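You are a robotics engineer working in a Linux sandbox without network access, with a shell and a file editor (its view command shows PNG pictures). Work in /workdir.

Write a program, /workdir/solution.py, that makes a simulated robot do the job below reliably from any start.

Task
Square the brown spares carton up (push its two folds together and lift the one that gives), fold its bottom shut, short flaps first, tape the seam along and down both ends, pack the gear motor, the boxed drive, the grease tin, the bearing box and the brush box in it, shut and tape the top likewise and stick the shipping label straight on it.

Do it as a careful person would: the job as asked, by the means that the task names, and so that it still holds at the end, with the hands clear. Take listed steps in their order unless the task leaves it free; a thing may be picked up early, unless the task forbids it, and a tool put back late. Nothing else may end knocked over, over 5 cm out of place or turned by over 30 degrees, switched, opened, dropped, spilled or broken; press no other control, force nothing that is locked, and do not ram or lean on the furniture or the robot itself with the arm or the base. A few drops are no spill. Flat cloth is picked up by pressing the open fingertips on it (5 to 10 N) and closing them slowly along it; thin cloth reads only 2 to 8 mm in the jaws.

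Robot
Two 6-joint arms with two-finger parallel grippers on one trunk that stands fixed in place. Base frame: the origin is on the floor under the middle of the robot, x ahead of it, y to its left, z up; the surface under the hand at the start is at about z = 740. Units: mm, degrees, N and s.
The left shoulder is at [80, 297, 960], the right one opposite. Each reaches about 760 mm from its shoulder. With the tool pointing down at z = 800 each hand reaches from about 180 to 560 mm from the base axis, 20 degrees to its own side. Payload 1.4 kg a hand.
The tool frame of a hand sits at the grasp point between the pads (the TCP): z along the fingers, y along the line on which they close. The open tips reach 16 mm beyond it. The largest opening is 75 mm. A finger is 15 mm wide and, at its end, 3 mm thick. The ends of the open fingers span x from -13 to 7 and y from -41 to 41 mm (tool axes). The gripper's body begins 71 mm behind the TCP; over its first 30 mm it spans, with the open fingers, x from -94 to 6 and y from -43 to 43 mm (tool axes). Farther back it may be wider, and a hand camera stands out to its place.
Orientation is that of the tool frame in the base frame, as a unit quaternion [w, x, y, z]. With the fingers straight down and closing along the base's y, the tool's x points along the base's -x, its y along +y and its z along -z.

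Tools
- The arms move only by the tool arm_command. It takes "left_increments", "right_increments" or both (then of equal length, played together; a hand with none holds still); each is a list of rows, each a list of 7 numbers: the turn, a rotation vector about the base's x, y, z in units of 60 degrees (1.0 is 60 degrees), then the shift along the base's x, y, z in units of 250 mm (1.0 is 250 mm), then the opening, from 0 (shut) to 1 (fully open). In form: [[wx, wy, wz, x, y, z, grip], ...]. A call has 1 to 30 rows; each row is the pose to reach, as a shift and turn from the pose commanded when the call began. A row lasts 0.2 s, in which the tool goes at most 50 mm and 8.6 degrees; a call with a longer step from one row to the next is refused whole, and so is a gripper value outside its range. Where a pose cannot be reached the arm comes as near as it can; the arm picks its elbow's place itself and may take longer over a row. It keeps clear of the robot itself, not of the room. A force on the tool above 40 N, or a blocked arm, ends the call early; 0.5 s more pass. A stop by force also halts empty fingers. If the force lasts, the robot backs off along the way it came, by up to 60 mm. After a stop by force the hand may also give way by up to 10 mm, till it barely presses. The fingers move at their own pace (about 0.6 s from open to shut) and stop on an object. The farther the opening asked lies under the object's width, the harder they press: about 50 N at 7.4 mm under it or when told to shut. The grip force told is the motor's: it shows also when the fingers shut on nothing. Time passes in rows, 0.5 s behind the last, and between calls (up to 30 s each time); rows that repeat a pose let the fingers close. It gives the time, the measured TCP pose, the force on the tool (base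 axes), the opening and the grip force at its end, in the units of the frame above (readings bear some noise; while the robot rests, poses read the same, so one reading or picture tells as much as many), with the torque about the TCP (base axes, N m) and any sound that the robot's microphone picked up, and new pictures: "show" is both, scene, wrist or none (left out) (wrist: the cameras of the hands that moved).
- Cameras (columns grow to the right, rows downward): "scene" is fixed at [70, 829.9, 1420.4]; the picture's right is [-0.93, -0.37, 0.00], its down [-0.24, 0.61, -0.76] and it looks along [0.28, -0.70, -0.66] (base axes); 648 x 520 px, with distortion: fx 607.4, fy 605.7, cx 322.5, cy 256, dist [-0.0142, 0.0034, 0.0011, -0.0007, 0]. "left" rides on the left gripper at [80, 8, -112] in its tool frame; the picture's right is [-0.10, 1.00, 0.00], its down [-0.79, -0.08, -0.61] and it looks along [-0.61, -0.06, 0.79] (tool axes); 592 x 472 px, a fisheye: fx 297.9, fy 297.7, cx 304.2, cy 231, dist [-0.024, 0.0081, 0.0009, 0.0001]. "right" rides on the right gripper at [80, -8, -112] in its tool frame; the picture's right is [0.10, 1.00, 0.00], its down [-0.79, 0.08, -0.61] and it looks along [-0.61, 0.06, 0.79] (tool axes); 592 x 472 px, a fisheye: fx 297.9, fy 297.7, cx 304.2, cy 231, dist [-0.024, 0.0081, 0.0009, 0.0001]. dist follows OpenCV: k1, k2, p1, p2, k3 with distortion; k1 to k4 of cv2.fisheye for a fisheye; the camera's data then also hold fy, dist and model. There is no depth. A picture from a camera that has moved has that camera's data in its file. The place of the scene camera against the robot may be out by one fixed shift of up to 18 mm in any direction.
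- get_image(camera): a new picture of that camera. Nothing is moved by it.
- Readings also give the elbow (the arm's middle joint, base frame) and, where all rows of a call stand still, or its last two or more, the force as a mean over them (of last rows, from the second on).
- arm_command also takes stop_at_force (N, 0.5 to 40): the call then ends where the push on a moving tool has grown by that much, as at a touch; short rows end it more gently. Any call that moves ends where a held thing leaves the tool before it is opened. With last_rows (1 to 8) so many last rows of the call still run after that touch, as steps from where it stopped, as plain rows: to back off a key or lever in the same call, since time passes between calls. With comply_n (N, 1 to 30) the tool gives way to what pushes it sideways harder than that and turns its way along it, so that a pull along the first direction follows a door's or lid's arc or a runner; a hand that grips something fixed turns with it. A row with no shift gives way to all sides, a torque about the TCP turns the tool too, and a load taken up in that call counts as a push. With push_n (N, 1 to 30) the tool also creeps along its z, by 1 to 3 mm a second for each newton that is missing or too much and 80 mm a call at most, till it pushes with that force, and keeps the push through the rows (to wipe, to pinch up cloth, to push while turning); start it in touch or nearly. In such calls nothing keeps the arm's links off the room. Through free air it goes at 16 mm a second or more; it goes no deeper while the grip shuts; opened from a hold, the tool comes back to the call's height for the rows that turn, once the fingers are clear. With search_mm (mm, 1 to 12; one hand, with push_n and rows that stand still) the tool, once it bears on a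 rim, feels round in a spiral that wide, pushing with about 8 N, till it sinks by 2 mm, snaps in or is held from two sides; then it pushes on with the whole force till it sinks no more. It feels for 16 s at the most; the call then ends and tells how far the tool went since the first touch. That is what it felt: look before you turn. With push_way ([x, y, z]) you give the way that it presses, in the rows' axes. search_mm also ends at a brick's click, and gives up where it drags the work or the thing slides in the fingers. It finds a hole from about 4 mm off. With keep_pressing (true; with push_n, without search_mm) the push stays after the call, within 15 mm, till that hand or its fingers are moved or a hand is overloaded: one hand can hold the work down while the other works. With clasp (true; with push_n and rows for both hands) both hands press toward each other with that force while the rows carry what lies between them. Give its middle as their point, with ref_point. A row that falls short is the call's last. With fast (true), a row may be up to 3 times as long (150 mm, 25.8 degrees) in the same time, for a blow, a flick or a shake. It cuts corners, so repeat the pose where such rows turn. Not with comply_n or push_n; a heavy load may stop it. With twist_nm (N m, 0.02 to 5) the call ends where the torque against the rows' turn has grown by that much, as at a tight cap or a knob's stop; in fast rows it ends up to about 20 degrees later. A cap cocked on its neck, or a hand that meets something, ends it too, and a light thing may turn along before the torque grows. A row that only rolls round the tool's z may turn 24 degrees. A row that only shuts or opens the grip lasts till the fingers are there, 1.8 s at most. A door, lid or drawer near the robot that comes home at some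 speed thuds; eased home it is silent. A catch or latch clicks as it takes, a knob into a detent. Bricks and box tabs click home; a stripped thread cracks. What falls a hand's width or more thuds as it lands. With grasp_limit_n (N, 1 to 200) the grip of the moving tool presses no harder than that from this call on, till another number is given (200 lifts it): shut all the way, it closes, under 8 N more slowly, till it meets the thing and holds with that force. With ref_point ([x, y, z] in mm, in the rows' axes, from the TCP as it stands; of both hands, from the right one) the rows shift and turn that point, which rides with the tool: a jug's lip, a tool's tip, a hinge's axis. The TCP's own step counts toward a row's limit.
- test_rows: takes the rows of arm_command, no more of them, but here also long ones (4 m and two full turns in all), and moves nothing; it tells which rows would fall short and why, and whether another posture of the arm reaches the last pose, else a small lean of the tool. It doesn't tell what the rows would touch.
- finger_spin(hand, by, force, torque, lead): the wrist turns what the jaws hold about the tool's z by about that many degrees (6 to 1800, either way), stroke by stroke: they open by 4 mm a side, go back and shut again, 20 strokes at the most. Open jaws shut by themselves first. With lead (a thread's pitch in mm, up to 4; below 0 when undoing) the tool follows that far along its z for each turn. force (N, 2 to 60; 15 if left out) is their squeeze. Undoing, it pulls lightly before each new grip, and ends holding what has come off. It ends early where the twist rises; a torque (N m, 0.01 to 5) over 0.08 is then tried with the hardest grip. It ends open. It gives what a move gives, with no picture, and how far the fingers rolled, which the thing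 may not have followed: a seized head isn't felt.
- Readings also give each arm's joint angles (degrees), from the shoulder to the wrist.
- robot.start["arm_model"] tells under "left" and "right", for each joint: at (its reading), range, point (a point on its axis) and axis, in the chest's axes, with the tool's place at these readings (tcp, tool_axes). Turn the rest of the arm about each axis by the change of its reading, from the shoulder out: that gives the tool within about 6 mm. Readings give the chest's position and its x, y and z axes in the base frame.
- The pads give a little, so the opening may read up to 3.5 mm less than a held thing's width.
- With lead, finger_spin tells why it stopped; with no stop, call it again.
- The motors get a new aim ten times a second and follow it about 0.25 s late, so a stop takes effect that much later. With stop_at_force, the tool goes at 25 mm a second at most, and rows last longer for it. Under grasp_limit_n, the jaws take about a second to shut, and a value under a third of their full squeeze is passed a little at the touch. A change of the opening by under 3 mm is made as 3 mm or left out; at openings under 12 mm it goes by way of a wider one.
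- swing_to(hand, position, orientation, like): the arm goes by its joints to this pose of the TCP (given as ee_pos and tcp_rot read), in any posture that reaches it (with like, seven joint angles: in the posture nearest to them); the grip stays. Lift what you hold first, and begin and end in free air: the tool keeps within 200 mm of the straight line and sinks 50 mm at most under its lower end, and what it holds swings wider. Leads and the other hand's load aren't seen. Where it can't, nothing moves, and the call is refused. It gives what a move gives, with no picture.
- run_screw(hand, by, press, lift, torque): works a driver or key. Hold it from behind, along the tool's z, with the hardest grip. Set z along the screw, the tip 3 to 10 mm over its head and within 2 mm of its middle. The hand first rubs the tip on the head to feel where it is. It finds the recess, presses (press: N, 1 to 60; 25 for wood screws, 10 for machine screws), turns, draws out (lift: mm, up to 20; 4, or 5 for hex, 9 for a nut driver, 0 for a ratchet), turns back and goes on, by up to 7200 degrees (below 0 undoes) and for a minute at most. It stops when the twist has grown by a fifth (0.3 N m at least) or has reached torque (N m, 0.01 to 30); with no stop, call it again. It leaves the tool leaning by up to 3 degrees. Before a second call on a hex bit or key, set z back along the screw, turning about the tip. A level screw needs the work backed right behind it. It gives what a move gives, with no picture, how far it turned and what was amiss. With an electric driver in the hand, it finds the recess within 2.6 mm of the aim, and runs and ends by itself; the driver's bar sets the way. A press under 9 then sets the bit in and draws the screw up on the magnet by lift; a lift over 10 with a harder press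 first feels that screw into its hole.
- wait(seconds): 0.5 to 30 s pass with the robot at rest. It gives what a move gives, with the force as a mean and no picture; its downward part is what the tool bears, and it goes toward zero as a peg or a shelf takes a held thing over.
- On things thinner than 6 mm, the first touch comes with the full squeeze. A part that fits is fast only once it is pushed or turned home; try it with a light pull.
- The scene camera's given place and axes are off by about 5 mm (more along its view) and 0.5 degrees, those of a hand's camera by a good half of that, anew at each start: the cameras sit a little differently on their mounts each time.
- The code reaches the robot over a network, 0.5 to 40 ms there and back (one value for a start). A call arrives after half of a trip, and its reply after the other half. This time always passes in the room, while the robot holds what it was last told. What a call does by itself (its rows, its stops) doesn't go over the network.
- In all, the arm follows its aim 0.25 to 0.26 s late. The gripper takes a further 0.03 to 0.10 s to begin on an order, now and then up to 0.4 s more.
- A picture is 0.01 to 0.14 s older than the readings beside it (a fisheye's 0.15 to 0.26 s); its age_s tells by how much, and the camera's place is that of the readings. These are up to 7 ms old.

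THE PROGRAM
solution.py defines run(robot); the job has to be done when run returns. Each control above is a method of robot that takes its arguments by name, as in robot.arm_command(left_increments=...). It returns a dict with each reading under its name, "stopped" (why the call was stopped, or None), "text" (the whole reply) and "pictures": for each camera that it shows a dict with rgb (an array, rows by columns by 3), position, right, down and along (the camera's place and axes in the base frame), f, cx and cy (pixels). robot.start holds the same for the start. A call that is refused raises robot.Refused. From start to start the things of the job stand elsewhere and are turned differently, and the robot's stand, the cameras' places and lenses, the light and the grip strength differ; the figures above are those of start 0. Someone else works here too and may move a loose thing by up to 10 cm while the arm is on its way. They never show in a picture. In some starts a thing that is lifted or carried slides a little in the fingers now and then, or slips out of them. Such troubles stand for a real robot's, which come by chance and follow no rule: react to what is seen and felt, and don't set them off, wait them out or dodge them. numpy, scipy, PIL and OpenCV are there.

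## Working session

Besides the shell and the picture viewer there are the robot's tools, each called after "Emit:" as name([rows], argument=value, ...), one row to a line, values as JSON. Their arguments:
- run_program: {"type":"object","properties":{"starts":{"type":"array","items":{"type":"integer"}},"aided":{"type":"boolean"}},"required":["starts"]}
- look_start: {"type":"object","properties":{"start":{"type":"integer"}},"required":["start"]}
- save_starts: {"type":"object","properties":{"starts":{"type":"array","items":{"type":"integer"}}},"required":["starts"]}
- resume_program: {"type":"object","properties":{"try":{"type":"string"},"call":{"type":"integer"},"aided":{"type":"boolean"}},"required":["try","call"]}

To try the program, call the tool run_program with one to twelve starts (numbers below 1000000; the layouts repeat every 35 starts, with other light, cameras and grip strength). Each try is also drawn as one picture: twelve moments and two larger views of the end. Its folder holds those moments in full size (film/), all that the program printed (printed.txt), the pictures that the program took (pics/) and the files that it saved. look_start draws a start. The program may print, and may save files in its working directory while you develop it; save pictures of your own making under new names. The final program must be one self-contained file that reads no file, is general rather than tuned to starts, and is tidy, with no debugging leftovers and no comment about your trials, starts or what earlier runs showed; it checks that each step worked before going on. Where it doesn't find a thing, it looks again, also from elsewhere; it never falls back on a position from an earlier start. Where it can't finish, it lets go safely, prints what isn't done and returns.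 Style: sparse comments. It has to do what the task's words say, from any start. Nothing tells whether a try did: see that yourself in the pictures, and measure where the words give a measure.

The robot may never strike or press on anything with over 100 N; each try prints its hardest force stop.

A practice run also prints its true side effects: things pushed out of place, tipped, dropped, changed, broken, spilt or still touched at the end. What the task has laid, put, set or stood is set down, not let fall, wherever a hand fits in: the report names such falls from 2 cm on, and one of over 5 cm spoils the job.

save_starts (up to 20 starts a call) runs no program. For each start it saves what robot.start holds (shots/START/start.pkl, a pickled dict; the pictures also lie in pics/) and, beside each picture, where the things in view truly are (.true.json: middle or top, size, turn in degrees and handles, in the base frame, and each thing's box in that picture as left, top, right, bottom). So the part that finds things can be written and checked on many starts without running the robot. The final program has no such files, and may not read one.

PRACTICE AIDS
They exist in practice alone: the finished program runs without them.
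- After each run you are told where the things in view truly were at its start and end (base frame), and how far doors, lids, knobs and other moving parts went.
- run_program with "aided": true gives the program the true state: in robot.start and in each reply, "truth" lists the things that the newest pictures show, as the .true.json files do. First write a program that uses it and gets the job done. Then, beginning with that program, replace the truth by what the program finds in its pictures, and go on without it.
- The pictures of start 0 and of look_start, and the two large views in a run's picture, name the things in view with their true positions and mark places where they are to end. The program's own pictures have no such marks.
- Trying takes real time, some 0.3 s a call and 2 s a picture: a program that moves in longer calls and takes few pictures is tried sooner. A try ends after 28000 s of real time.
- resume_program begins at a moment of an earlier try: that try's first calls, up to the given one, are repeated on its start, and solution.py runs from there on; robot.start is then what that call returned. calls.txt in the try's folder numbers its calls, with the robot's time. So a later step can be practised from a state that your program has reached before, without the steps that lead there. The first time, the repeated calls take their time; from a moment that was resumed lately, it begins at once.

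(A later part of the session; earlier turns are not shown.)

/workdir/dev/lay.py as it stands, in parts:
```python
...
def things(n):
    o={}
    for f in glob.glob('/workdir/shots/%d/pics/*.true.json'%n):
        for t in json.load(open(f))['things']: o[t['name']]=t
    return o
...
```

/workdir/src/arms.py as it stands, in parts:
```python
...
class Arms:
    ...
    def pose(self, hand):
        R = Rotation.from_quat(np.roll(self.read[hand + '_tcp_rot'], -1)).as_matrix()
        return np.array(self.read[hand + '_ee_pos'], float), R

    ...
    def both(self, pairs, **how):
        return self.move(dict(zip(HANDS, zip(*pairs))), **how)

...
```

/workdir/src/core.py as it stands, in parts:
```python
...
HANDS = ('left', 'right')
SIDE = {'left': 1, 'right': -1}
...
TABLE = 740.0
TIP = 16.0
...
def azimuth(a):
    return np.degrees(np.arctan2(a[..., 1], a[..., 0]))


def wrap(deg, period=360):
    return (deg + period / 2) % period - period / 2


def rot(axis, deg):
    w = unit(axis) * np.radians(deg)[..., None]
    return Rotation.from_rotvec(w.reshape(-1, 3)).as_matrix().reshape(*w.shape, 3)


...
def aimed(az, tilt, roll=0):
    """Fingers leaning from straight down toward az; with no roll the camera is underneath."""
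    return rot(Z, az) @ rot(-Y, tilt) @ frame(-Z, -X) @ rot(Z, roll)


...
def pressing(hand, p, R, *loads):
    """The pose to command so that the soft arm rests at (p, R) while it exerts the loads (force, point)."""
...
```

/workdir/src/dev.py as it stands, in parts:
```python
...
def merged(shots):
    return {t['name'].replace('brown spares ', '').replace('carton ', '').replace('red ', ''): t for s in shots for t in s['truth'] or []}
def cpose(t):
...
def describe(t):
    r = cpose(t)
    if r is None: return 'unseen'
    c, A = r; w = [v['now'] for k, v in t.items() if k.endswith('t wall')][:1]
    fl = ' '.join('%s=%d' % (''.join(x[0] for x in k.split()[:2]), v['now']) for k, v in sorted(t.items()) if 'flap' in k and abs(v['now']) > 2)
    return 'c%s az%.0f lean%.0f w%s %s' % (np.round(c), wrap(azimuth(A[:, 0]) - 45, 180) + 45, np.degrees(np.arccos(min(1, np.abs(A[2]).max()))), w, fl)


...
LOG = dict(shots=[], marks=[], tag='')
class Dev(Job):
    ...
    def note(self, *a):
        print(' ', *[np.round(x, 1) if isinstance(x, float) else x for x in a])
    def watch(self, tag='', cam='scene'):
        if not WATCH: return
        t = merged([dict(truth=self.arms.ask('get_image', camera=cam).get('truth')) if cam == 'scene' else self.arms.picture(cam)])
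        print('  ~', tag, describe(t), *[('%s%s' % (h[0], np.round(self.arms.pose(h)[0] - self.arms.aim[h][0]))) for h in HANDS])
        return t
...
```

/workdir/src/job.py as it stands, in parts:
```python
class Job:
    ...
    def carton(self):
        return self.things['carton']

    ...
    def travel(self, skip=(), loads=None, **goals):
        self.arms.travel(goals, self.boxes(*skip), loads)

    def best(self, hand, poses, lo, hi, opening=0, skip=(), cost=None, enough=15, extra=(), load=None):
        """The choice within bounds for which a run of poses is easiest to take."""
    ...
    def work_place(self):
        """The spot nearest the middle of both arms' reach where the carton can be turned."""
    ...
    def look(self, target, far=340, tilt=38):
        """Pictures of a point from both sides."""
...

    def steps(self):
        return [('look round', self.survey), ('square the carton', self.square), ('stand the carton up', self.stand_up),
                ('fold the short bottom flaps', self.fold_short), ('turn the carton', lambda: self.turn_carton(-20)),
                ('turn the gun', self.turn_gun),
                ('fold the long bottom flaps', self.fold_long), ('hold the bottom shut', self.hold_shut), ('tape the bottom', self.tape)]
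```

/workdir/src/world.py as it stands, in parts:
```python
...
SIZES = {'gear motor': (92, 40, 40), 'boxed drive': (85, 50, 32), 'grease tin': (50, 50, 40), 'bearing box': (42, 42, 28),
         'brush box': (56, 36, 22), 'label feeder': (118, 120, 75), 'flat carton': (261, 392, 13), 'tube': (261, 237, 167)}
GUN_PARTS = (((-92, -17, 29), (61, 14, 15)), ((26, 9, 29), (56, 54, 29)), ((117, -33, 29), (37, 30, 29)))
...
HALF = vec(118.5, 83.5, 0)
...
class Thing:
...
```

```bash
cd /workdir/src; cat dev.py mk.py; cat ../dev/dry.py ../dev/drypatch.py ../dev/sh.py
```

```text
import pickle, base64, json
np.set_printoptions(precision=1, suppress=True, linewidth=200)
PARTS = {'left wall': ((-116.7,0,0), None), 'right wall': ((116.7,0,0), None), 'back wall': ((0,0,81.7), None), 'carton': ((0,0,-81.7), None)}
for e_, s_ in (('bottom', -1), ('top', 1)):
    PARTS.update({'left %s flap' % e_: ((-116.7,46.7*s_,0), (0,0,-s_)), 'right %s flap' % e_: ((116.7,46.7*s_,0), (0,0,s_)),
                  'front %s flap' % e_: ((0,50.5*s_,-81.7), (s_,0,0)), 'back %s flap' % e_: ((0,50.5*s_,81.7), (-s_,0,0))})
def merged(shots):
    return {t['name'].replace('brown spares ', '').replace('carton ', '').replace('red ', ''): t for s in shots for t in s['truth'] or []}
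def cpose(t):
    M, W = [], []
    for k, v in t.items():
        if k in PARTS:
            p, a = PARTS[k]
            if a is None: M.append(p); W.append(v['centre'])
            else:
                for s in (-50, 50): M.append(vec(*p) + s * vec(*a)); W.append(vec(*v['pivot']) + s * vec(*v['axis']))
    M, W = np.array(M, float), np.array(W, float)
    if len(M) < 3: return None
    R = Rotation.align_vectors(W - W.mean(0), M - M.mean(0))[0].as_matrix()
    return W.mean(0) - R @ M.mean(0), R
def true_thing(name, t):
    az = t['yaw'] + (0 if name == 'tape gun' else 90)
    return Thing(name, t['centre'], wrap(az, 180) if name != 'tape gun' else az)
def true_carton(t, old):
    c, A = cpose(t); end = 'top' if A[2, 1] > 0 else 'bottom'
    az = old.az + wrap(azimuth(A[:, 0]) - old.az, 180)
    new = Carton(c, az, old.hinge, old.flaps)
    for name, way in (('left', -A[:, 0]), ('right', A[:, 0]), ('front', -A[:, 2]), ('back', A[:, 2])):
        if '%s %s flap' % (name, end) in t: new.flaps[new.facing(way)] = t['%s %s flap' % (name, end)]['now']
    return new
def describe(t):
    r = cpose(t)
    if r is None: return 'unseen'
    c, A = r; w = [v['now'] for k, v in t.items() if k.endswith('t wall')][:1]
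    fl = ' '.join('%s=%d' % (''.join(x[0] for x in k.split()[:2]), v['now']) for k, v in sorted(t.items()) if 'flap' in k and abs(v['now']) > 2)
    return 'c%s az%.0f lean%.0f w%s %s' % (np.round(c), wrap(azimuth(A[:, 0]) - 45, 180) + 45, np.degrees(np.arccos(min(1, np.abs(A[2]).max()))), w, fl)


class DevArms(Arms):
    def picture(self, hand):
        s = Arms.picture(self, hand); s['truth'] = self.read.get('truth'); s['time'] = self.read['time_s']; s['tag'] = LOG['tag']
        LOG['shots'].append(dict(s, rgb=cv2.imencode('.png', s['rgb'])[1], belief=pickle.dumps(plain(LOG['job']))))
        return s
    def ask(self, control, **args):
        r = Arms.ask(self, control, **args)
        for ln in r.get('text', '').split('\n'):
            if (ln.split(':')[0] not in r or ' hand ' in ln.split(':')[0] or 'sound' in ln or ln.startswith('stopped')) and 'joints allow' not in ln and ln.strip() and ln != 'taken':
                print('   >> %.0f' % r['time_s'], ln[:60], ln[60:][-70:])
        return r


def plain(job):
    def pack(v):
        if isinstance(v, Thing): return ('#', type(v).__name__, dict(vars(v)))
        return {k: pack(x) for k, x in v.items()} if isinstance(v, dict) else v
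    return pack({k: v for k, v in vars(job).items() if k != 'arms'})
def unpack(v):
    if isinstance(v, tuple) and len(v) == 3 and isinstance(v[0], str) and v[0] == '#':
        o = object.__new__(globals()[v[1]]); o.__dict__.update(v[2]); return o
    return {k: unpack(x) for k, x in v.items()} if isinstance(v, dict) else v
LOG = dict(shots=[], marks=[], tag='')


class Dev(Job):
    def __init__(self, robot):
        Job.__init__(self, robot); self.arms = DevArms(robot); LOG['job'] = self
    def note(self, *a):
        print(' ', *[np.round(x, 1) if isinstance(x, float) else x for x in a])
    def watch(self, tag='', cam='scene'):
        if not WATCH: return
        t = merged([dict(truth=self.arms.ask('get_image', camera=cam).get('truth')) if cam == 'scene' else self.arms.picture(cam)])
        print('  ~', tag, describe(t), *[('%s%s' % (h[0], np.round(self.arms.pose(h)[0] - self.arms.aim[h][0]))) for h in HANDS])
        return t
    def find_all(self, shots):
        t = merged(shots); c = t['carton']; az = c['yaw'] + 90
        things = {k: true_thing(k, t[k]) for k in GOODS + ('tape gun', 'label feeder') if k in t}
        things['carton'] = Thing('flat carton', vec(*c['centre']) - 80 * heading(az + 90), az)
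        if len(things) < 8: print('MISSING', [k for k in GOODS + ('tape gun', 'label feeder') if k not in t])
        return Thing('edge', vec(c['centre'][0] - 170, c['centre'][1] - 800, 0), 0), things
    def look_at_folds(self):
        LOG['tag'] = 'folds'; [self.arms.picture(h) for h in HANDS]
    def see_gun(self):
        LOG['tag'] = 'gun'; t = merged([self.arms.picture('right')]); old = self.things['tape gun']; new = self.things['tape gun'] = true_thing('tape gun', t['tape gun'])
        print('  gun', new.centre[:2], new.az, 'guess', old.centre[:2], round(old.az))
    def aim_gun(self):
        LOG['tag'] = 'aim'; [self.arms.picture(h) for h in HANDS]
    def see_tube(self):
        LOG['tag'] = 'tube'; t = merged(self.look(self.carton.at(-30, 0, 110))); c, A = cpose(t); print('  tube', describe(t), 'guess', self.carton.centre[:2], round(self.carton.az))
        self.things['carton'] = Thing('tube', c, azimuth(A[:, 1]))
    def see_carton(self):
        LOG['tag'] = 'carton'; c = self.carton; t = merged(self.look(c.at(0, 0, c.hinge - TABLE))); print('  carton', describe(t), 'guess', c.centre[:2], round(c.az))
        self.things['carton'] = true_carton(t, c)


def run(robot):
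    job = Dev(robot); first = 0
    if RESUME:
        first, state, job.arms.aim = pickle.loads(base64.b64decode(RESUME)); job.__dict__.update(unpack(state))
    try:
        for k, (name, step) in enumerate(job.steps()):
            if first <= k < LAST:
                LOG['tag'] = name; print('[%d] %s t=%.0f' % (k, name, job.arms.read['time_s'])); step()
                LOG['marks'].append((k + 1, job.arms.read['time_s'], pickle.dumps((k + 1, plain(job), job.arms.aim))))
    except Failed as e:
        import traceback; print('FAILED', e, [f.name + ':%d' % f.lineno for f in traceback.extract_tb(e.__traceback__)][1:4])
    finally:
        pickle.dump({k: v for k, v in LOG.items() if k != 'job'}, open('log.pkl', 'wb'))
#!/usr/bin/env python3
# mk.py [-r RUN STEP] [-l LAST] [-w] [extra.py]: builds the practice solution.py
import sys,glob,pickle,base64,os,py_compile
os.chdir('/workdir/src'); a=sys.argv[1:]; res=''; last=99
if '-r' in a:
    i=a.index('-r'); d=sorted(glob.glob('/workdir/runs/%s*'%a[i+1]))[0]; m=[m for m in pickle.load(open(d+'/log.pkl','rb'))['marks'] if m[0]==int(a[i+2])][0]
    res=base64.b64encode(m[2]).decode(); print(d.split('/')[-1],'call',[l.split()[0] for l in open(d+'/calls.txt') if l.split()[0].isdigit() and abs(float(l.split()[1])-m[1])<.06][-1])
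if '-l' in a: last=int(a[a.index('-l')+1])
fs=[f for f in ('core.py','arms.py','world.py','eyes.py','job.py','dev.py') if os.path.exists(f)]+[f for f in a if f.endswith('.py')]
open('/workdir/solution.py','w').write(''.join(open(f).read() for f in fs)+'\nRESUME=%r\nLAST=%d\nWATCH=%r\n'%(res,last,'-w' in a))
py_compile.compile('/workdir/solution.py',doraise=True)
# dry run with an ideal robot; the carton is where the program believes it. dry.py START...
import sys,pickle,json,glob,time,os,numpy as np,importlib.util
from scipy.spatial.transform import Rotation as Rot
sp=importlib.util.spec_from_file_location('sol','/workdir/solution.py'); m=importlib.util.module_from_spec(sp); sp.loader.exec_module(m)
def truth(n):
    o={}
    for f in glob.glob('/workdir/shots/%d/pics/*.true.json'%n):
        for t in json.load(open(f))['things']: o[t['name']]=t
    f='/workdir/data/survey%d.pkl'%n
    if os.path.exists(f):
        for s in pickle.load(open(f,'rb')):
            for t in s['truth']: o[t['name']]=t
    return list(o.values())
class R:
    Refused=RuntimeError
    def __init__(s,n):
        s.start=pickle.load(open('/workdir/shots/%d/start.pkl'%n,'rb')); s.s=dict(s.start); s.s.update(text='',stopped=None,truth=truth(n)); s.low={}
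        s.s['pictures']={k:dict(rgb=np.zeros((4,4,3),'u1')) for k in ('scene','left','right')}
    def arm_command(s,**k):
        for h in('left','right'):
            r=k.get(h+'_increments')
            if r:
                A=np.vstack([np.zeros(7),r]); assert len(r)<=30
                assert np.linalg.norm(np.diff(A[:,3:6],axis=0),axis=1).max()*250<=50
                q=s.s[h+'_tcp_rot']; Q=Rot.from_rotvec(np.radians(60)*A[:,:3])*Rot.from_quat([*q[1:],q[0]]); P=np.array(s.s[h+'_ee_pos'])+250*A[:,3:6]
                assert np.degrees((Q[1:]*Q[:-1].inv()).magnitude()).max()<=8.6
                J,room=m.joints_for(h,P,Q.as_matrix()); i=room.argmin(); key=(m.LOG['tag'],h)
                if room[i]<2 and room[i]<s.low.get(key,(99,))[0]: s.low[key]=(round(room[i]),P[i].round(),J[i].round())
                Q=Q[-1].as_quat(); s.s[h+'_tcp_rot']=[Q[3],*Q[:3]]; s.s[h+'_ee_pos']=list(P[-1]); s.s[h+'_opening']=max(75*r[-1][6],getattr(s,'held',2.7)); n=len(A)
        s.s['time_s']+=n*.2+.3
        return dict(s.s)
    def get_image(s,camera): return dict(s.s)
    def wait(s,seconds): s.s['time_s']+=seconds; return dict(s.s)
D=m.Dev
D.see_tube=lambda j:j.look(j.carton.at(-30,0,110)); D.see_carton=lambda j:j.look(j.carton.at(0,0,j.carton.hinge-740)); m.WATCH=False; m.RESUME=''
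if os.path.exists('/workdir/dev/drypatch.py'): exec(open('/workdir/dev/drypatch.py').read())
os.chdir('/tmp')
for n in map(int,sys.argv[1:]):
    print('== start',n); t=time.time(); r=R(n); m.LOG.update(shots=[],marks=[]); m.run(r)
    for k,v in r.low.items(): print('  !! REACH',k,*v)
    print('  sim %.0f s, cpu %.0f s'%(r.s['time_s'],time.time()-t))
D.see_gun=lambda j:None
_grip=m.DevArms.grip
def grip(a,hand,g,**k):
    import inspect
    v=_grip(a,hand,g,**k); f=inspect.stack()[1].function
    return 22 if f=='take_gun' else v
m.DevArms.grip=grip
#!/usr/bin/env python3
# sh.py COLS SCALE RUN[:i:j] ... : hand pictures from the logs
import sys,glob,pickle,cv2,numpy as np
ims=[]
for a in sys.argv[3:]:
    r,*ij=a.split(':')
    for d in sorted(glob.glob('/workdir/runs/%s*'%r if '_' not in r else '/workdir/runs/'+r)):
        L=list(enumerate(pickle.load(open(d+'/log.pkl','rb'))['shots']))
        if len(ij)==1: L=[l for l in L if l[1]['tag']==ij[0]]
        elif ij: L=L[slice(*[int(x) if x else None for x in ij])]
        for k,s in L:
            im=cv2.resize(cv2.imdecode(s['rgb'],1)[::-1,::-1,::-1],None,fx=float(sys.argv[2]),fy=float(sys.argv[2]),interpolation=cv2.INTER_AREA if float(sys.argv[2])<1 else cv2.INTER_CUBIC)
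            cv2.putText(im,'%s %d %s %s'%(d.split('/')[-1].replace('start',''),k,s['hand'][0],s['tag']),(4,14),0,.45,(0,255,255),1); ims.append(im)
c=int(sys.argv[1])
while len(ims)%c: ims.append(ims[0]*0)
cv2.imwrite('/tmp/m.png',np.vstack([np.hstack(ims[i:i+c]) for i in range(0,len(ims),c)]))
```

```bash
cd /workdir/src; ./mk.py -w
```

```text
(no output)
```

Emit:
run_program(starts=[5], aided=true)

```text
start 5: the program ran to its end; ended at 237 s after 130 calls; force stops 0; side effects: none; picture: runs/061_start5/film.png
truly, at the start (base frame, mm): brown spares carton middle [385.0, 80.0, 742.0], turned -90.0 degrees; gear motor middle [311.0, -405.0, 760.0], turned -94.0 degrees; brown spares carton inside top [340.0, 80.0, 823.0], turned -90.0 degrees; boxed drive middle [587.0, 87.0, 756.0], turned -173.0 degrees; grease tin middle [374.0, -472.0, 760.0], turned 178.0 degrees; bearing box middle [252.0, 440.0, 754.0], turned -60.0 degrees; brush box middle [502.0, 400.0, 751.0], turned -91.0 degrees; shipping label middle [505.0, 295.0, 815.0], turned -90.0 degrees; label feeder middle [531.0, 295.0, 777.0], turned -90.0 degrees; brown spares carton left wall middle [385.0, 115.0, 748.0], turned to 2.0 degrees (shut 90.0, open 0.0); red tape gun middle [409.0, -296.0, 769.0], turned 10.0 degrees; brown spares carton left bottom flap middle [298.0, 115.0, 748.0], turned to 0.0 degrees (shut 90.0, open 0.0); brown spares carton left top flap middle [472.0, 115.0, 748.0], turned to 0.0 degrees (shut 90.0, open 0.0); brown spares carton front bottom flap middle [294.0, 80.0, 742.0], turned to 0.0 degrees (shut 90.0, open 0.0); brown spares carton front top flap middle [476.0, 80.0, 742.0], turned to 0.0 degrees (shut 90.0, open 0.0);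 brown spares carton right bottom flap middle [298.0, -115.0, 745.0], turned to -0.0 degrees (shut 90.0, open 0.0)
truly, at the end (base frame, mm): brown spares carton middle [355.0, -76.0, 871.0], turned -21.0 degrees; gear motor middle [311.0, -405.0, 760.0], turned -94.0 degrees; brown spares carton inside top [385.0, 0.0, 916.0], turned -21.0 degrees; boxed drive middle [587.0, 87.0, 756.0], turned -173.0 degrees; grease tin middle [374.0, -472.0, 760.0], turned 178.0 degrees; bearing box middle [252.0, 440.0, 754.0], turned -60.0 degrees; brush box middle [502.0, 400.0, 751.0], turned -91.0 degrees; shipping label middle [505.0, 295.0, 815.0], turned -90.0 degrees; brown spares carton front bottom flap middle [370.0, -38.0, 922.0], turned to 90.3 degrees (shut 90.0, open 0.0); brown spares carton left bottom flap middle [313.0, 29.0, 918.0], turned to 90.0 degrees (shut 90.0, open 0.0); brown spares carton back bottom flap middle [398.0, 39.0, 922.0], turned to 90.3 degrees (shut 90.0, open 0.0); brown spares carton left wall middle [275.0, 43.0, 871.0], turned to 90.6 degrees (shut 90.0, open 0.0); brown spares carton right bottom flap middle [455.0, -27.0, 918.0], turned to 90.0 degrees (shut 90.0, open 0.0); brown spares carton back wall middle [412.0, 77.0, 871.0], turned to 89.4 degrees (shut 90.0, open 0.0); brown spares carton right wall middle [493.0, -41.0, 871.0], turned to 90.6 degrees (shut 90.0, open 0.0); brown spares carton front top flap middle [356.0, -75.0, 780.0], turned to 1.3 degrees (shut 90.0, open 0.0)
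truly, parts that move: brown spares carton left wall turns from 90 (shut) to 0 (open) degrees: 2 at the start, 2 to 92.7 on the way, 90.6 at the end; brown spares carton left bottom flap turns from 90 (shut) to 0 (open) degrees: 0 at the start, 0 to 145.4 on the way, 90 at the end; brown spares carton left top flap turns from 90 (shut) to 0 (open) degrees: 0 at the start, 0 to 0 on the way, -0 at the end; brown spares carton front bottom flap turns from 90 (shut) to 0 (open) degrees: 0 at the start, -2.4 to 90.3 on the way, 90.3 at the end; brown spares carton front top flap turns from 90 (shut) to 0 (open) degrees: 0 at the start, 0 to 6.4 on the way, 1.3 at the end; brown spares carton right bottom flap turns from 90 (shut) to 0 (open) degrees: -0 at the start, -0 to 145 on the way, 90 at the end; brown spares carton back bottom flap turns from 90 (shut) to 0 (open) degrees: 0 at the start, -1.7 to 90.3 on the way, 90.3 at the end; brown spares carton right wall turns from 90 (shut) to 0 (open) degrees: 2 at the start, 2 to 135 on the way, 90.6 at the end
[0] look round t=0
[1] square the carton t=2
  opened 8.3 393.0 15.6
  ~ astride c[395.   8. 823.] az96 lean2 w[85.5]  l[-6.  9. -6.] r[21. 10. 30.]
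  ~ left off c[395.   7. 825.] az96 lean2 w[85.5]  l[-1. -0. -3.] r[21. 10. 30.]
  ~ over c[394.  60. 784.] az96 lean24 w[135.0]  l[-1. -0. -3.] r[17. 23. 38.]
  ~ off c[398. -14. 824.] az97 lean0 w[90.9]  l[-1. -0. -3.] r[-1.  0. -3.]
  tube c[398. -14. 824.] az97 lean0 w[90.9]  guess [385.  -0.] 0
[2] stand the carton up t=42
  stand {'left': (array([40.3,  0. ]), np.float64(15.055476609688405)), 'right': (array([36.5, -0. ]), np.float64(11.787459652990758))}
  carton c[385.   1. 871.] az88 lean0 w[86.2]  guess [385.  -0.] 90
[3] fold the short bottom flaps t=67
  fork [31.5  0.4  0.1] 12.6
  folded 1.5
  ~ over c[381.   1. 871.] az92 lean0 w[88.0] lb=145 rb=143 l[  2. -15.   2.] r[ 0. 14.  3.]
  carton c[381.   1. 871.] az91 lean0 w[88.0] lb=87 rb=85 guess [384.7   0.9] 88
[4] turn the carton t=92
  turn 12.7 left 160.0
  carton c[387.  -3. 871.] az-22 lean0 w[87.6] lb=87 rb=85 guess [385.  -0.] -20
[5] turn the gun t=112
  park [ 520.4 -367.3  -85.2] 64.6
  gun [ 409. -296.] 10.0 guess [ 409. -296.] 10
[6] fold the long bottom flaps t=130
  fork [14.8 14.   0.1] 12.9
  folded 10.4
  ~ over c[384.  -4. 871.] az-21 lean0 w[92.3] bb=90 bt=-2 fb=89 ft=6 lb=90 rb=90 l[ 21. -16.  27.] r[16. 22. 27.]
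  carton c[387.  -2. 871.] az-21 lean0 w[91.1] bb=53 fb=52 ft=2 lb=88 rb=88 guess [386.7  -2.9] -22
[7] hold the bottom shut t=158
  held 7.6 [-0.8, 0.2, 9.1]
  ~ held c[387.  -1. 871.] az-21 lean0 w[90.8] bb=89 fb=90 lb=90 rb=90 l[ 29. -31.  38.] r[-1.  0. -1.]
[8] tape the bottom t=166
  gun [ 520. -374.] -87.0 guess [ 520.4 -367.3] -85
  ~ half c[385.   1. 871.] az-21 lean0 w[90.6] bb=90 fb=90 lb=90 rb=90 l[ 28. -30.  38.] r[ 7. -2. 24.]
  ~ pinned c[384.   1. 871.] az-21 lean0 w[90.6] bb=90 fb=90 lb=90 rb=90 l[ 43. -31.  61.] r[ 5. -0. 27.]
  carton c[384.   1. 871.] az-21 lean0 w[90.6] bb=90 fb=90 lb=90 rb=90 guess [386.5  -1.7] -21
```

View /workdir/runs/061_start5/film.png

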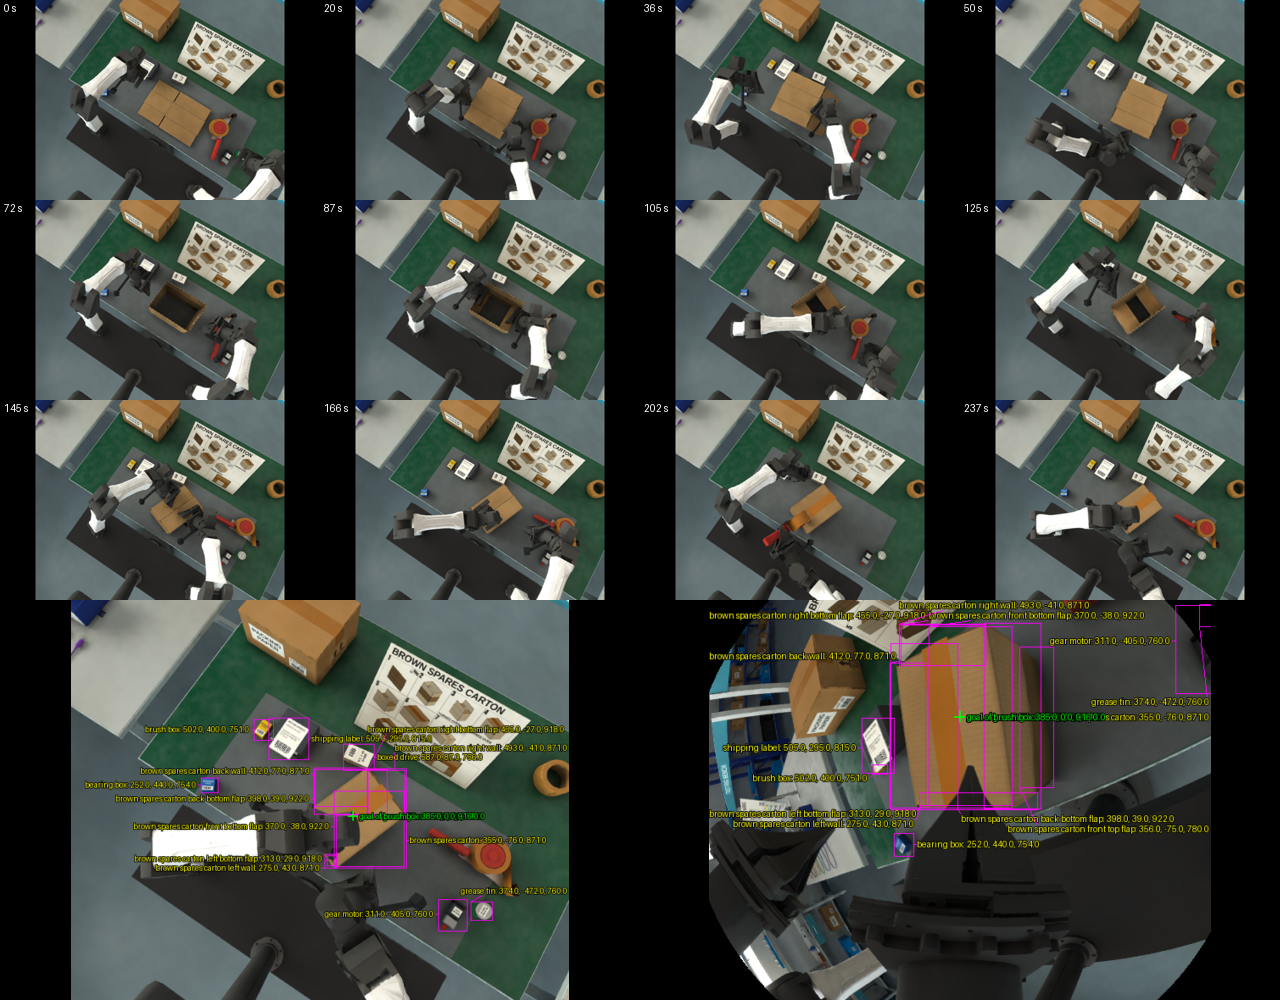

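```bash
cd /workdir; ls runs/061_start5 runs/061_start5/film runs/061_start5/pics | head -80; dev/sh.py 3 0.8 061:-9:
```

```text
runs/061_start5:
calls.txt
film
film.png
log.pkl
pics
printed.txt
solution.py

runs/061_start5/film:
00_0s.png
01_20s.png
02_36s.png
03_50s.png
04_72s.png
05_87s.png
06_105s.png
07_125s.png
08_145s.png
09_166s.png
10_202s.png
11_237s.png

runs/061_start5/pics:
000_left.json
000_left.png
000_right.json
000_right.png
000_scene.json
000_scene.png
002_left.json
002_left.png
003_right.json
003_right.png
005_left.json
005_left.png
006_right.json
006_right.png
009_left.json
009_left.png
010_right.json
010_right.png
019_scene.json
019_scene.png
021_scene.json
021_scene.png
025_scene.json
025_scene.png
027_scene.json
027_scene.png
029_left.json
029_left.png
030_right.json
030_right.png
043_left.json
043_left.png
044_right.json
044_right.png
058_scene.json
058_scene.png
063_left.json
063_left.png
064_right.json
064_right.png
078_left.json
078_left.png
079_right.json
079_right.png
081_right.json
081_right.png
105_scene.json
105_scene.png
110_left.json
110_left.png
111_right.json
111_right.png
120_scene.json
120_scene.png
122_right.json
122_right.png
```

View /tmp/m.png

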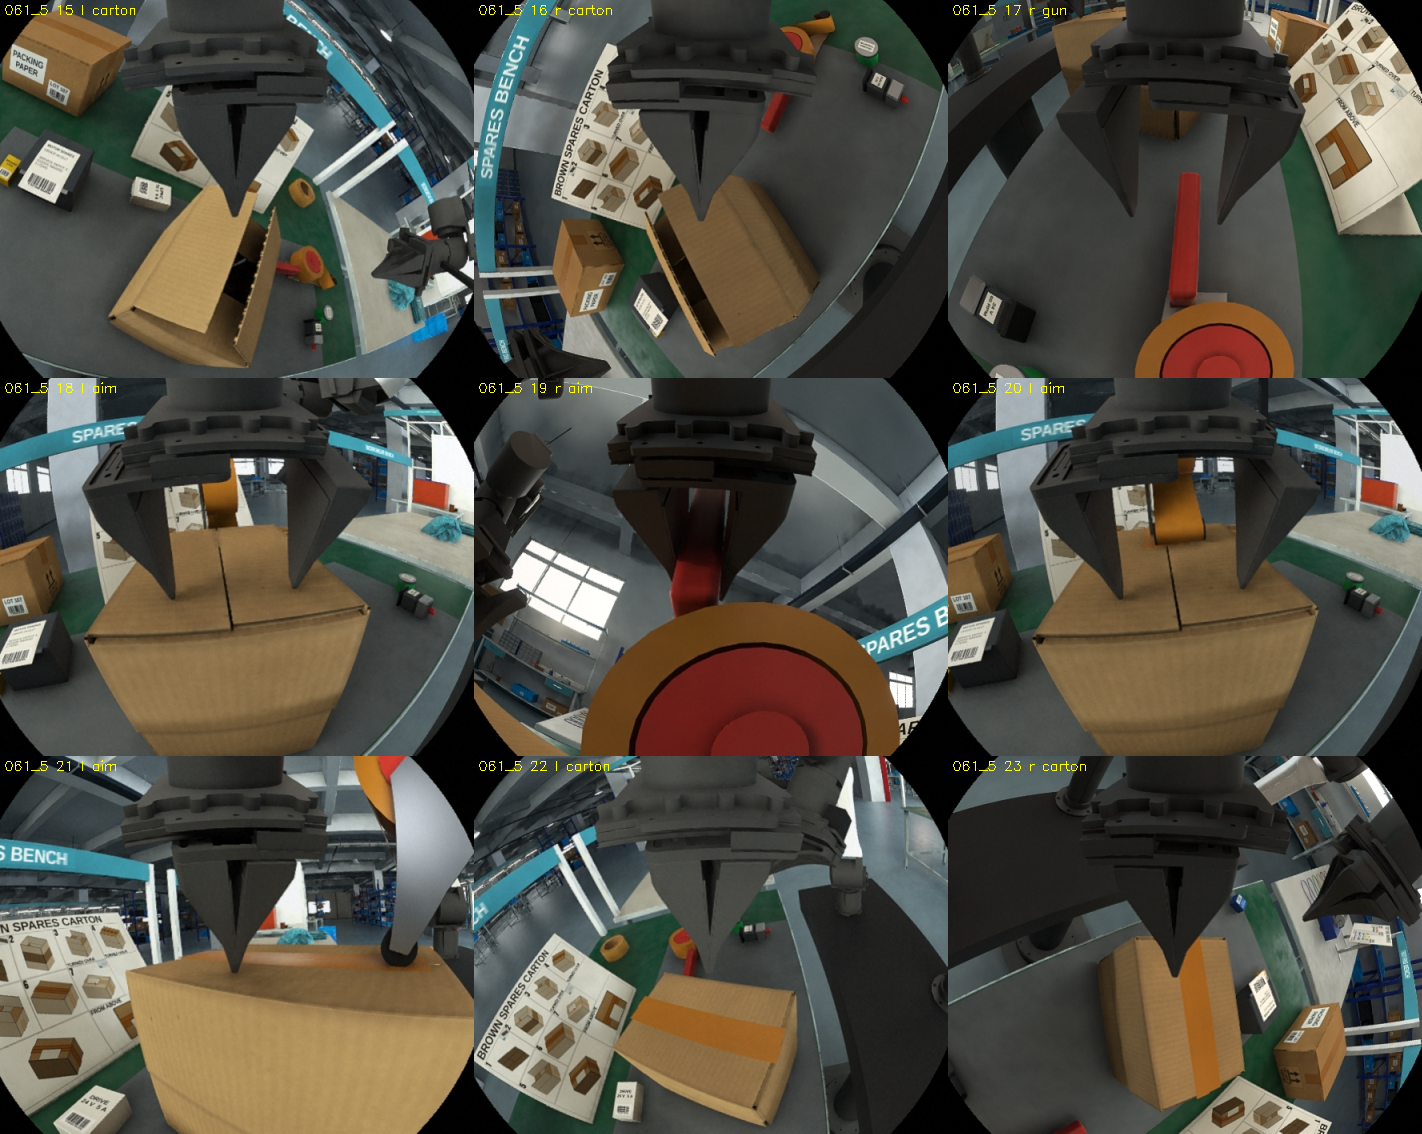

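```bash
cd /workdir/src; python - <<'E'
s=open('job.py').read()
new='''    # Turning over

    def lay_down(self):
        """Clasps the carton by a top corner and rolls it over its far edge, so that its open end faces the robot."""
        arms, c, place = self.arms, self.carton, self.work_place()
        start, end = c.at(-92, 0, 160), place + 95 * X
        # Each stage: the share of the way to the work place, the offset from the end, the height, and the hands' roll.
        stages = np.array([(0, 0, 160, 0), (.3, -150, 205, .15), (.7, -175, 245, .35), (1, -185, 268, .5), (1, -150, 262, .55),
                           (1, -100, 256, .7), (1, -50, 238, .85), (1, 0, 207, 1)], float)
        share, back, height, roll = stages.T
        pivots = (start + share[:, None] * (end + back[:, None] * X - start)) * (1, 1, 0) + (TABLE + height)[:, None] * Z
        turns = rot(Z, c.az * (1 - share))

        def poses(x, s):
            R = turns @ rot(Y, x[:, :1] + 40 * roll) @ aimed(-90 * s, x[:, 1:2], -90 * s) @ rot(-Y, x[:, 2:])
            return pivots + s * HALF[1] * turns[..., 1] - TIP * R[..., 2] + 37.5 * R[..., 1] * np.sign(R[..., 2:, 1]), R

        ways = {}
        for h in HANDS:
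            x, room = self.best(h, lambda x: poses(x, SIDE[h]), (-45, 45, -25), (10, 65, 25), 75, ['carton'],
                                lambda x: np.abs(x - (-20, 55, 8)) @ (.1, .2, .2))
            self.note('clasp', h, x, room)
            ways[h] = [a[0] for a in poses(x[None], SIDE[h])]

        def at(k, gap=0, force=0, up=0):
            goals = []
            for h, (p, R) in ways.items():
                out = SIDE[h] * turns[k, :, 1]
                goals.append((*pressing(h, p[k] + gap * out + up * Z, R[k], (-force * out, pivots[k] + HALF[1] * out)), 1))
            return goals

        self.travel(**dict(zip(HANDS, at(0, 40, up=30))))
        arms.both([at(0, 15), at(0), at(0, 0, 6)], speed=50)
        self.watch('clasped')
        for k in range(1, len(stages)):
            arms.both([at(k, 0, 6)], speed=70)
            self.watch(str(k))
        arms.both([at(-1), at(-1, 35, up=10), at(-1, 70, up=30)], speed=60)
        self.things['carton'] = Thing('lying carton', end - 68 * X, 0)
        self.see_lying()

    def steps(self):'''
s=s.replace('    def steps(self):',new).replace("('tape the bottom', self.tape)]","('tape the bottom', self.tape),\n                ('lay the carton down', self.lay_down)]")
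open('job.py','w').write(s)
s=open('world.py').read()
s=s.replace("'tube': (261, 237, 167)}","'tube': (261, 237, 167),\n         'lying carton': (185, 167, 237)}")
open('world.py','w').write(s)
s=open('dev.py').read()
s=s.replace("    def see_carton(self):","""    def see_lying(self):
        LOG['tag'] = 'lying'; t = merged(self.look(self.carton.at(-40, 0, 170), 400)); c, A = cpose(t); print('  lying', describe(t), 'guess', self.carton.centre[:2], round(self.carton.az))
        self.things['carton'] = Thing('lying carton', c + 38.5 * A[:, 1], azimuth(-A[:, 1]))
    def see_carton(self):""")
s=s.replace("return 'c%s az%.0f lean%.0f w%s %s' % (np.round(c), wrap(azimuth(A[:, 0]) - 45, 180) + 45, np.degrees(np.arccos(min(1, np.abs(A[2]).max()))), w, fl)",
"return 'c%s az%.0f tip%.0f lean%.0f w%s %s' % (np.round(c), wrap(azimuth(A[:, 2]) + 45, 180) + 45, np.degrees(np.arccos(-A[2, 1])), np.degrees(np.arcsin(A[2, 2])), w, fl)")
open('dev.py','w').write(s)
E
echo "D.see_lying=lambda j:j.look(j.carton.at(-40,0,170),400)" >> ../dev/drypatch.py
./mk.py; cd ../dev; python dry.py 5 0 9 22 2>&1 | grep -v '^\[\|opened\|fork\|folded\|held\|stand\|turn\|park'; cd ../src; ./mk.py -w -r 061 9
```

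```text
== start 5
  clasp left [-24.   55.    8.1] 15.0
  clasp right [-23.7  55.    8.3] 15.0
  !! REACH ('lay the carton down', 'left') 0 [ 492.  145. 1015.] [ 2. 52. 38. 88. 36. 15.]
  !! REACH ('lay the carton down', 'right') 0 [ 492. -145. 1015.] [ 2. 52. 38. 88. 36. 15.]
  sim 240 s, cpu 7 s
== start 0
  clasp left [-24.2  55.    8. ] 15.1
  clasp right [-24.1  55.    8.1] 15.1
  !! REACH ('lay the carton down', 'left') 0 [ 491.  145. 1015.] [ 2. 52. 38. 88. 36. 14.]
  !! REACH ('lay the carton down', 'right') 0 [ 491. -145. 1015.] [ 2. 52. 38. 88. 36. 14.]
  sim 240 s, cpu 8 s
== start 9
MISSING ['label feeder']
  clasp left [-45.   55.   10.8] 15.1
  clasp right [-45.   55.   10.8] 15.0
  sim 248 s, cpu 7 s
== start 22
MISSING ['label feeder']
  clasp left [-44.8  55.   11. ] 15.0
  clasp right [-45.   55.   10.8] 15.0
  sim 253 s, cpu 8 s
061_start5 call 130
```

```bash
cd /workdir/src; sed -i 's/arms.both(\[at(-1), at(-1, 35, up=10), at(-1, 70, up=30)\], speed=60)/arms.both([at(-1), at(-1, 30, up=5)], speed=60)/' job.py; ./mk.py -w -r 061 9
```

```text
061_start5 call 130
```

Emit:
resume_program(try="061_start5", call=130, aided=true)

```text
start 5: the program ran to its end; ended at 260 s after 22 calls; force stops 0; side effects: none; picture: runs/062_start5/film.png
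truly, at the start (base frame, mm): brown spares carton middle [385.0, 80.0, 742.0], turned -90.0 degrees; gear motor middle [311.0, -405.0, 760.0], turned -94.0 degrees; brown spares carton inside top [340.0, 80.0, 823.0], turned -90.0 degrees; boxed drive middle [587.0, 87.0, 756.0], turned -173.0 degrees; grease tin middle [374.0, -472.0, 760.0], turned 178.0 degrees; bearing box middle [252.0, 440.0, 754.0], turned -60.0 degrees; brush box middle [502.0, 400.0, 751.0], turned -91.0 degrees; shipping label middle [505.0, 295.0, 815.0], turned -90.0 degrees; label feeder middle [531.0, 295.0, 777.0], turned -90.0 degrees; brown spares carton left wall middle [385.0, 115.0, 748.0], turned to 2.0 degrees (shut 90.0, open 0.0); red tape gun middle [409.0, -296.0, 769.0], turned 10.0 degrees; brown spares carton left bottom flap middle [298.0, 115.0, 748.0], turned to 0.0 degrees (shut 90.0, open 0.0); brown spares carton left top flap middle [472.0, 115.0, 748.0], turned to 0.0 degrees (shut 90.0, open 0.0); brown spares carton front bottom flap middle [294.0, 80.0, 742.0], turned to 0.0 degrees (shut 90.0, open 0.0); brown spares carton front top flap middle [476.0, 80.0, 742.0], turned to 0.0 degrees (shut 90.0, open 0.0); brown spares carton right bottom flap middle [298.0, -115.0, 745.0], turned to -0.0 degrees (shut 90.0, open 0.0)
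truly, at the end (base frame, mm): brown spares carton middle [509.0, -79.0, 859.0], turned -82.0 degrees; gear motor middle [311.0, -405.0, 760.0], turned -94.0 degrees; boxed drive middle [587.0, 87.0, 756.0], turned -173.0 degrees; grease tin middle [374.0, -472.0, 760.0], turned 178.0 degrees; bearing box middle [252.0, 440.0, 754.0], turned -60.0 degrees; brush box middle [502.0, 400.0, 751.0], turned -91.0 degrees; shipping label middle [505.0, 295.0, 815.0], turned -90.0 degrees; brown spares carton left top flap middle [411.0, -9.0, 975.0], turned to 0.0 degrees (shut 90.0, open 0.0); brown spares carton left wall middle [498.0, 3.0, 975.0], turned to 90.6 degrees (shut 90.0, open 0.0); brown spares carton back top flap middle [396.0, 70.0, 859.0], turned to 0.5 degrees (shut 90.0, open 0.0); brown spares carton front top flap middle [419.0, -91.0, 859.0], turned to 0.9 degrees (shut 90.0, open 0.0); brown spares carton back wall middle [487.0, 83.0, 859.0], turned to 89.4 degrees (shut 90.0, open 0.0); brown spares carton left bottom flap middle [544.0, 10.0, 935.0], turned to 90.0 degrees (shut 90.0, open 0.0); brown spares carton back bottom flap middle [542.0, 49.0, 859.0], turned to 90.3 degrees (shut 90.0, open 0.0); brown spares carton front bottom flap middle [554.0, -32.0, 858.0], turned to 90.2 degrees (shut 90.0, open 0.0); brown spares carton right top flap middle [412.0, -12.0, 743.0], turned to 1.2 degrees (shut 90.0, open 0.0)
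truly, parts that move: brown spares carton left wall turns from 90 (shut) to 0 (open) degrees: 2 at the start, 2 to 135 on the way, 90.6 at the end; brown spares carton left bottom flap turns from 90 (shut) to 0 (open) degrees: 0 at the start, 0 to 145.4 on the way, 90 at the end; brown spares carton left top flap turns from 90 (shut) to 0 (open) degrees: 0 at the start, 0 to 0 on the way, 0 at the end; brown spares carton front bottom flap turns from 90 (shut) to 0 (open) degrees: 0 at the start, -2.4 to 90.3 on the way, 90.2 at the end; brown spares carton front top flap turns from 90 (shut) to 0 (open) degrees: 0 at the start, 0 to 6.4 on the way, 0.9 at the end; brown spares carton right bottom flap turns from 90 (shut) to 0 (open) degrees: -0 at the start, -0 to 145 on the way, 90 at the end; brown spares carton back bottom flap turns from 90 (shut) to 0 (open) degrees: 0 at the start, -1.7 to 90.3 on the way, 90.3 at the end; brown spares carton right wall turns from 90 (shut) to 0 (open) degrees: 2 at the start, 2 to 135 on the way, 90.6 at the end
[9] lay the carton down t=237
  clasp left [-24.   55.    8.1] 15.0
  clasp right [-24.   54.9   8.2] 15.1
  ~ clasped c[383.   0. 871.] az-20 tip0 lean-0 w[90.6] bb=90 fb=90 lb=90 l[12.  9. -8.] r[ -3. -14. -25.]
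  ~ 1 c[384.  -1. 893.] az-15 tip12 lean-0 w[90.6] bb=90 fb=90 lb=90 l[ 8.  7. -9.] r[ -4. -12. -22.]
  ~ 2 c[364.   0. 909.] az-7 tip28 lean-0 w[90.6] bb=90 fb=90 lb=90 l[  5.   9. -10.] r[ -1.  -8. -14.]
  ~ 3 c[359.  -3. 910.] az-1 tip31 lean-0 w[90.6] bb=90 fb=90 lb=90 l[  4.   8. -11.] r[  2.  -8. -10.]
  ~ 4 c[376.  -2. 912.] az-1 tip36 lean-0 w[90.6] bb=90 fb=90 lb=90 l[  3.   9. -10.] r[  1.  -8. -10.]
  ~ 5 c[409.  -2. 912.] az-1 tip47 lean-0 w[90.6] bb=90 fb=90 lb=90 l[ 4. 11. -9.] r[  3. -10.  -8.]
  ~ 6 c[445.  -2. 904.] az-1 tip59 lean-0 w[90.6] bb=90 fb=90 lb=90 l[ 4. 13. -7.] r[  4. -13.  -6.]
  ~ 7 c[487.  -2. 884.] az-1 tip74 lean-0 w[90.6] bb=90 fb=90 lb=90 l[ 6. 16. -6.] r[  4. -15.  -7.]
  lying c[498.   2. 859.] az8 tip90 lean-0 w[90.6] bb=90 fb=90 lb=90 guess [412.  -0.] 0
```

```bash
cd /workdir/src; python - <<'E'
s=open('job.py').read()
s=s.replace("""        stages = np.array([(0, 0, 160, 0), (.3, -150, 205, .15), (.7, -175, 245, .35), (1, -185, 268, .5), (1, -150, 262, .55),
                           (1, -100, 256, .7), (1, -50, 238, .85), (1, 0, 207, 1)], float)""",
"""        stages = np.array([(0, 0, 160, 0), (.3, -150, 215, .35), (.7, -175, 255, .75), (1, -185, 285, 1), (1, -160, 262, 1),
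                           (1, -100, 256, 1), (1, -50, 238, 1), (1, 0, 207, 1)], float)""")
s=s.replace("x[:, :1] + 40 * roll","x[:, :1] + 45 * roll").replace("(-45, 45, -25), (10, 65, 25)","(-60, 45, -25), (10, 65, 25)").replace("(-20, 55, 8)","(-35, 55, 8)")
s=s.replace("self.watch(str(k))","self.spy(self.watch(str(k)), pivots[k])").replace("self.watch('clasped')","self.spy(self.watch('clasped'), pivots[0])")
open('job.py','w').write(s)
s=open('dev.py').read()
s=s.replace("    def find_all(self, shots):","""    def spy(self, t, goal):
        if not t: return
        c, A = cpose(t); o = []
        for h in HANDS:
            p, R = self.arms.pose(h); f = p + TIP * R[:, 2] - 37.5 * R[:, 1] * np.sign(R[2, 1]); o += [np.round(f - goal), np.round((f - c) @ A)]
        print('     ', *o)
    def find_all(self, shots):""")
open('dev.py','w').write(s)
E
./mk.py -w -r 061 9
```

```text
061_start5 call 130
```

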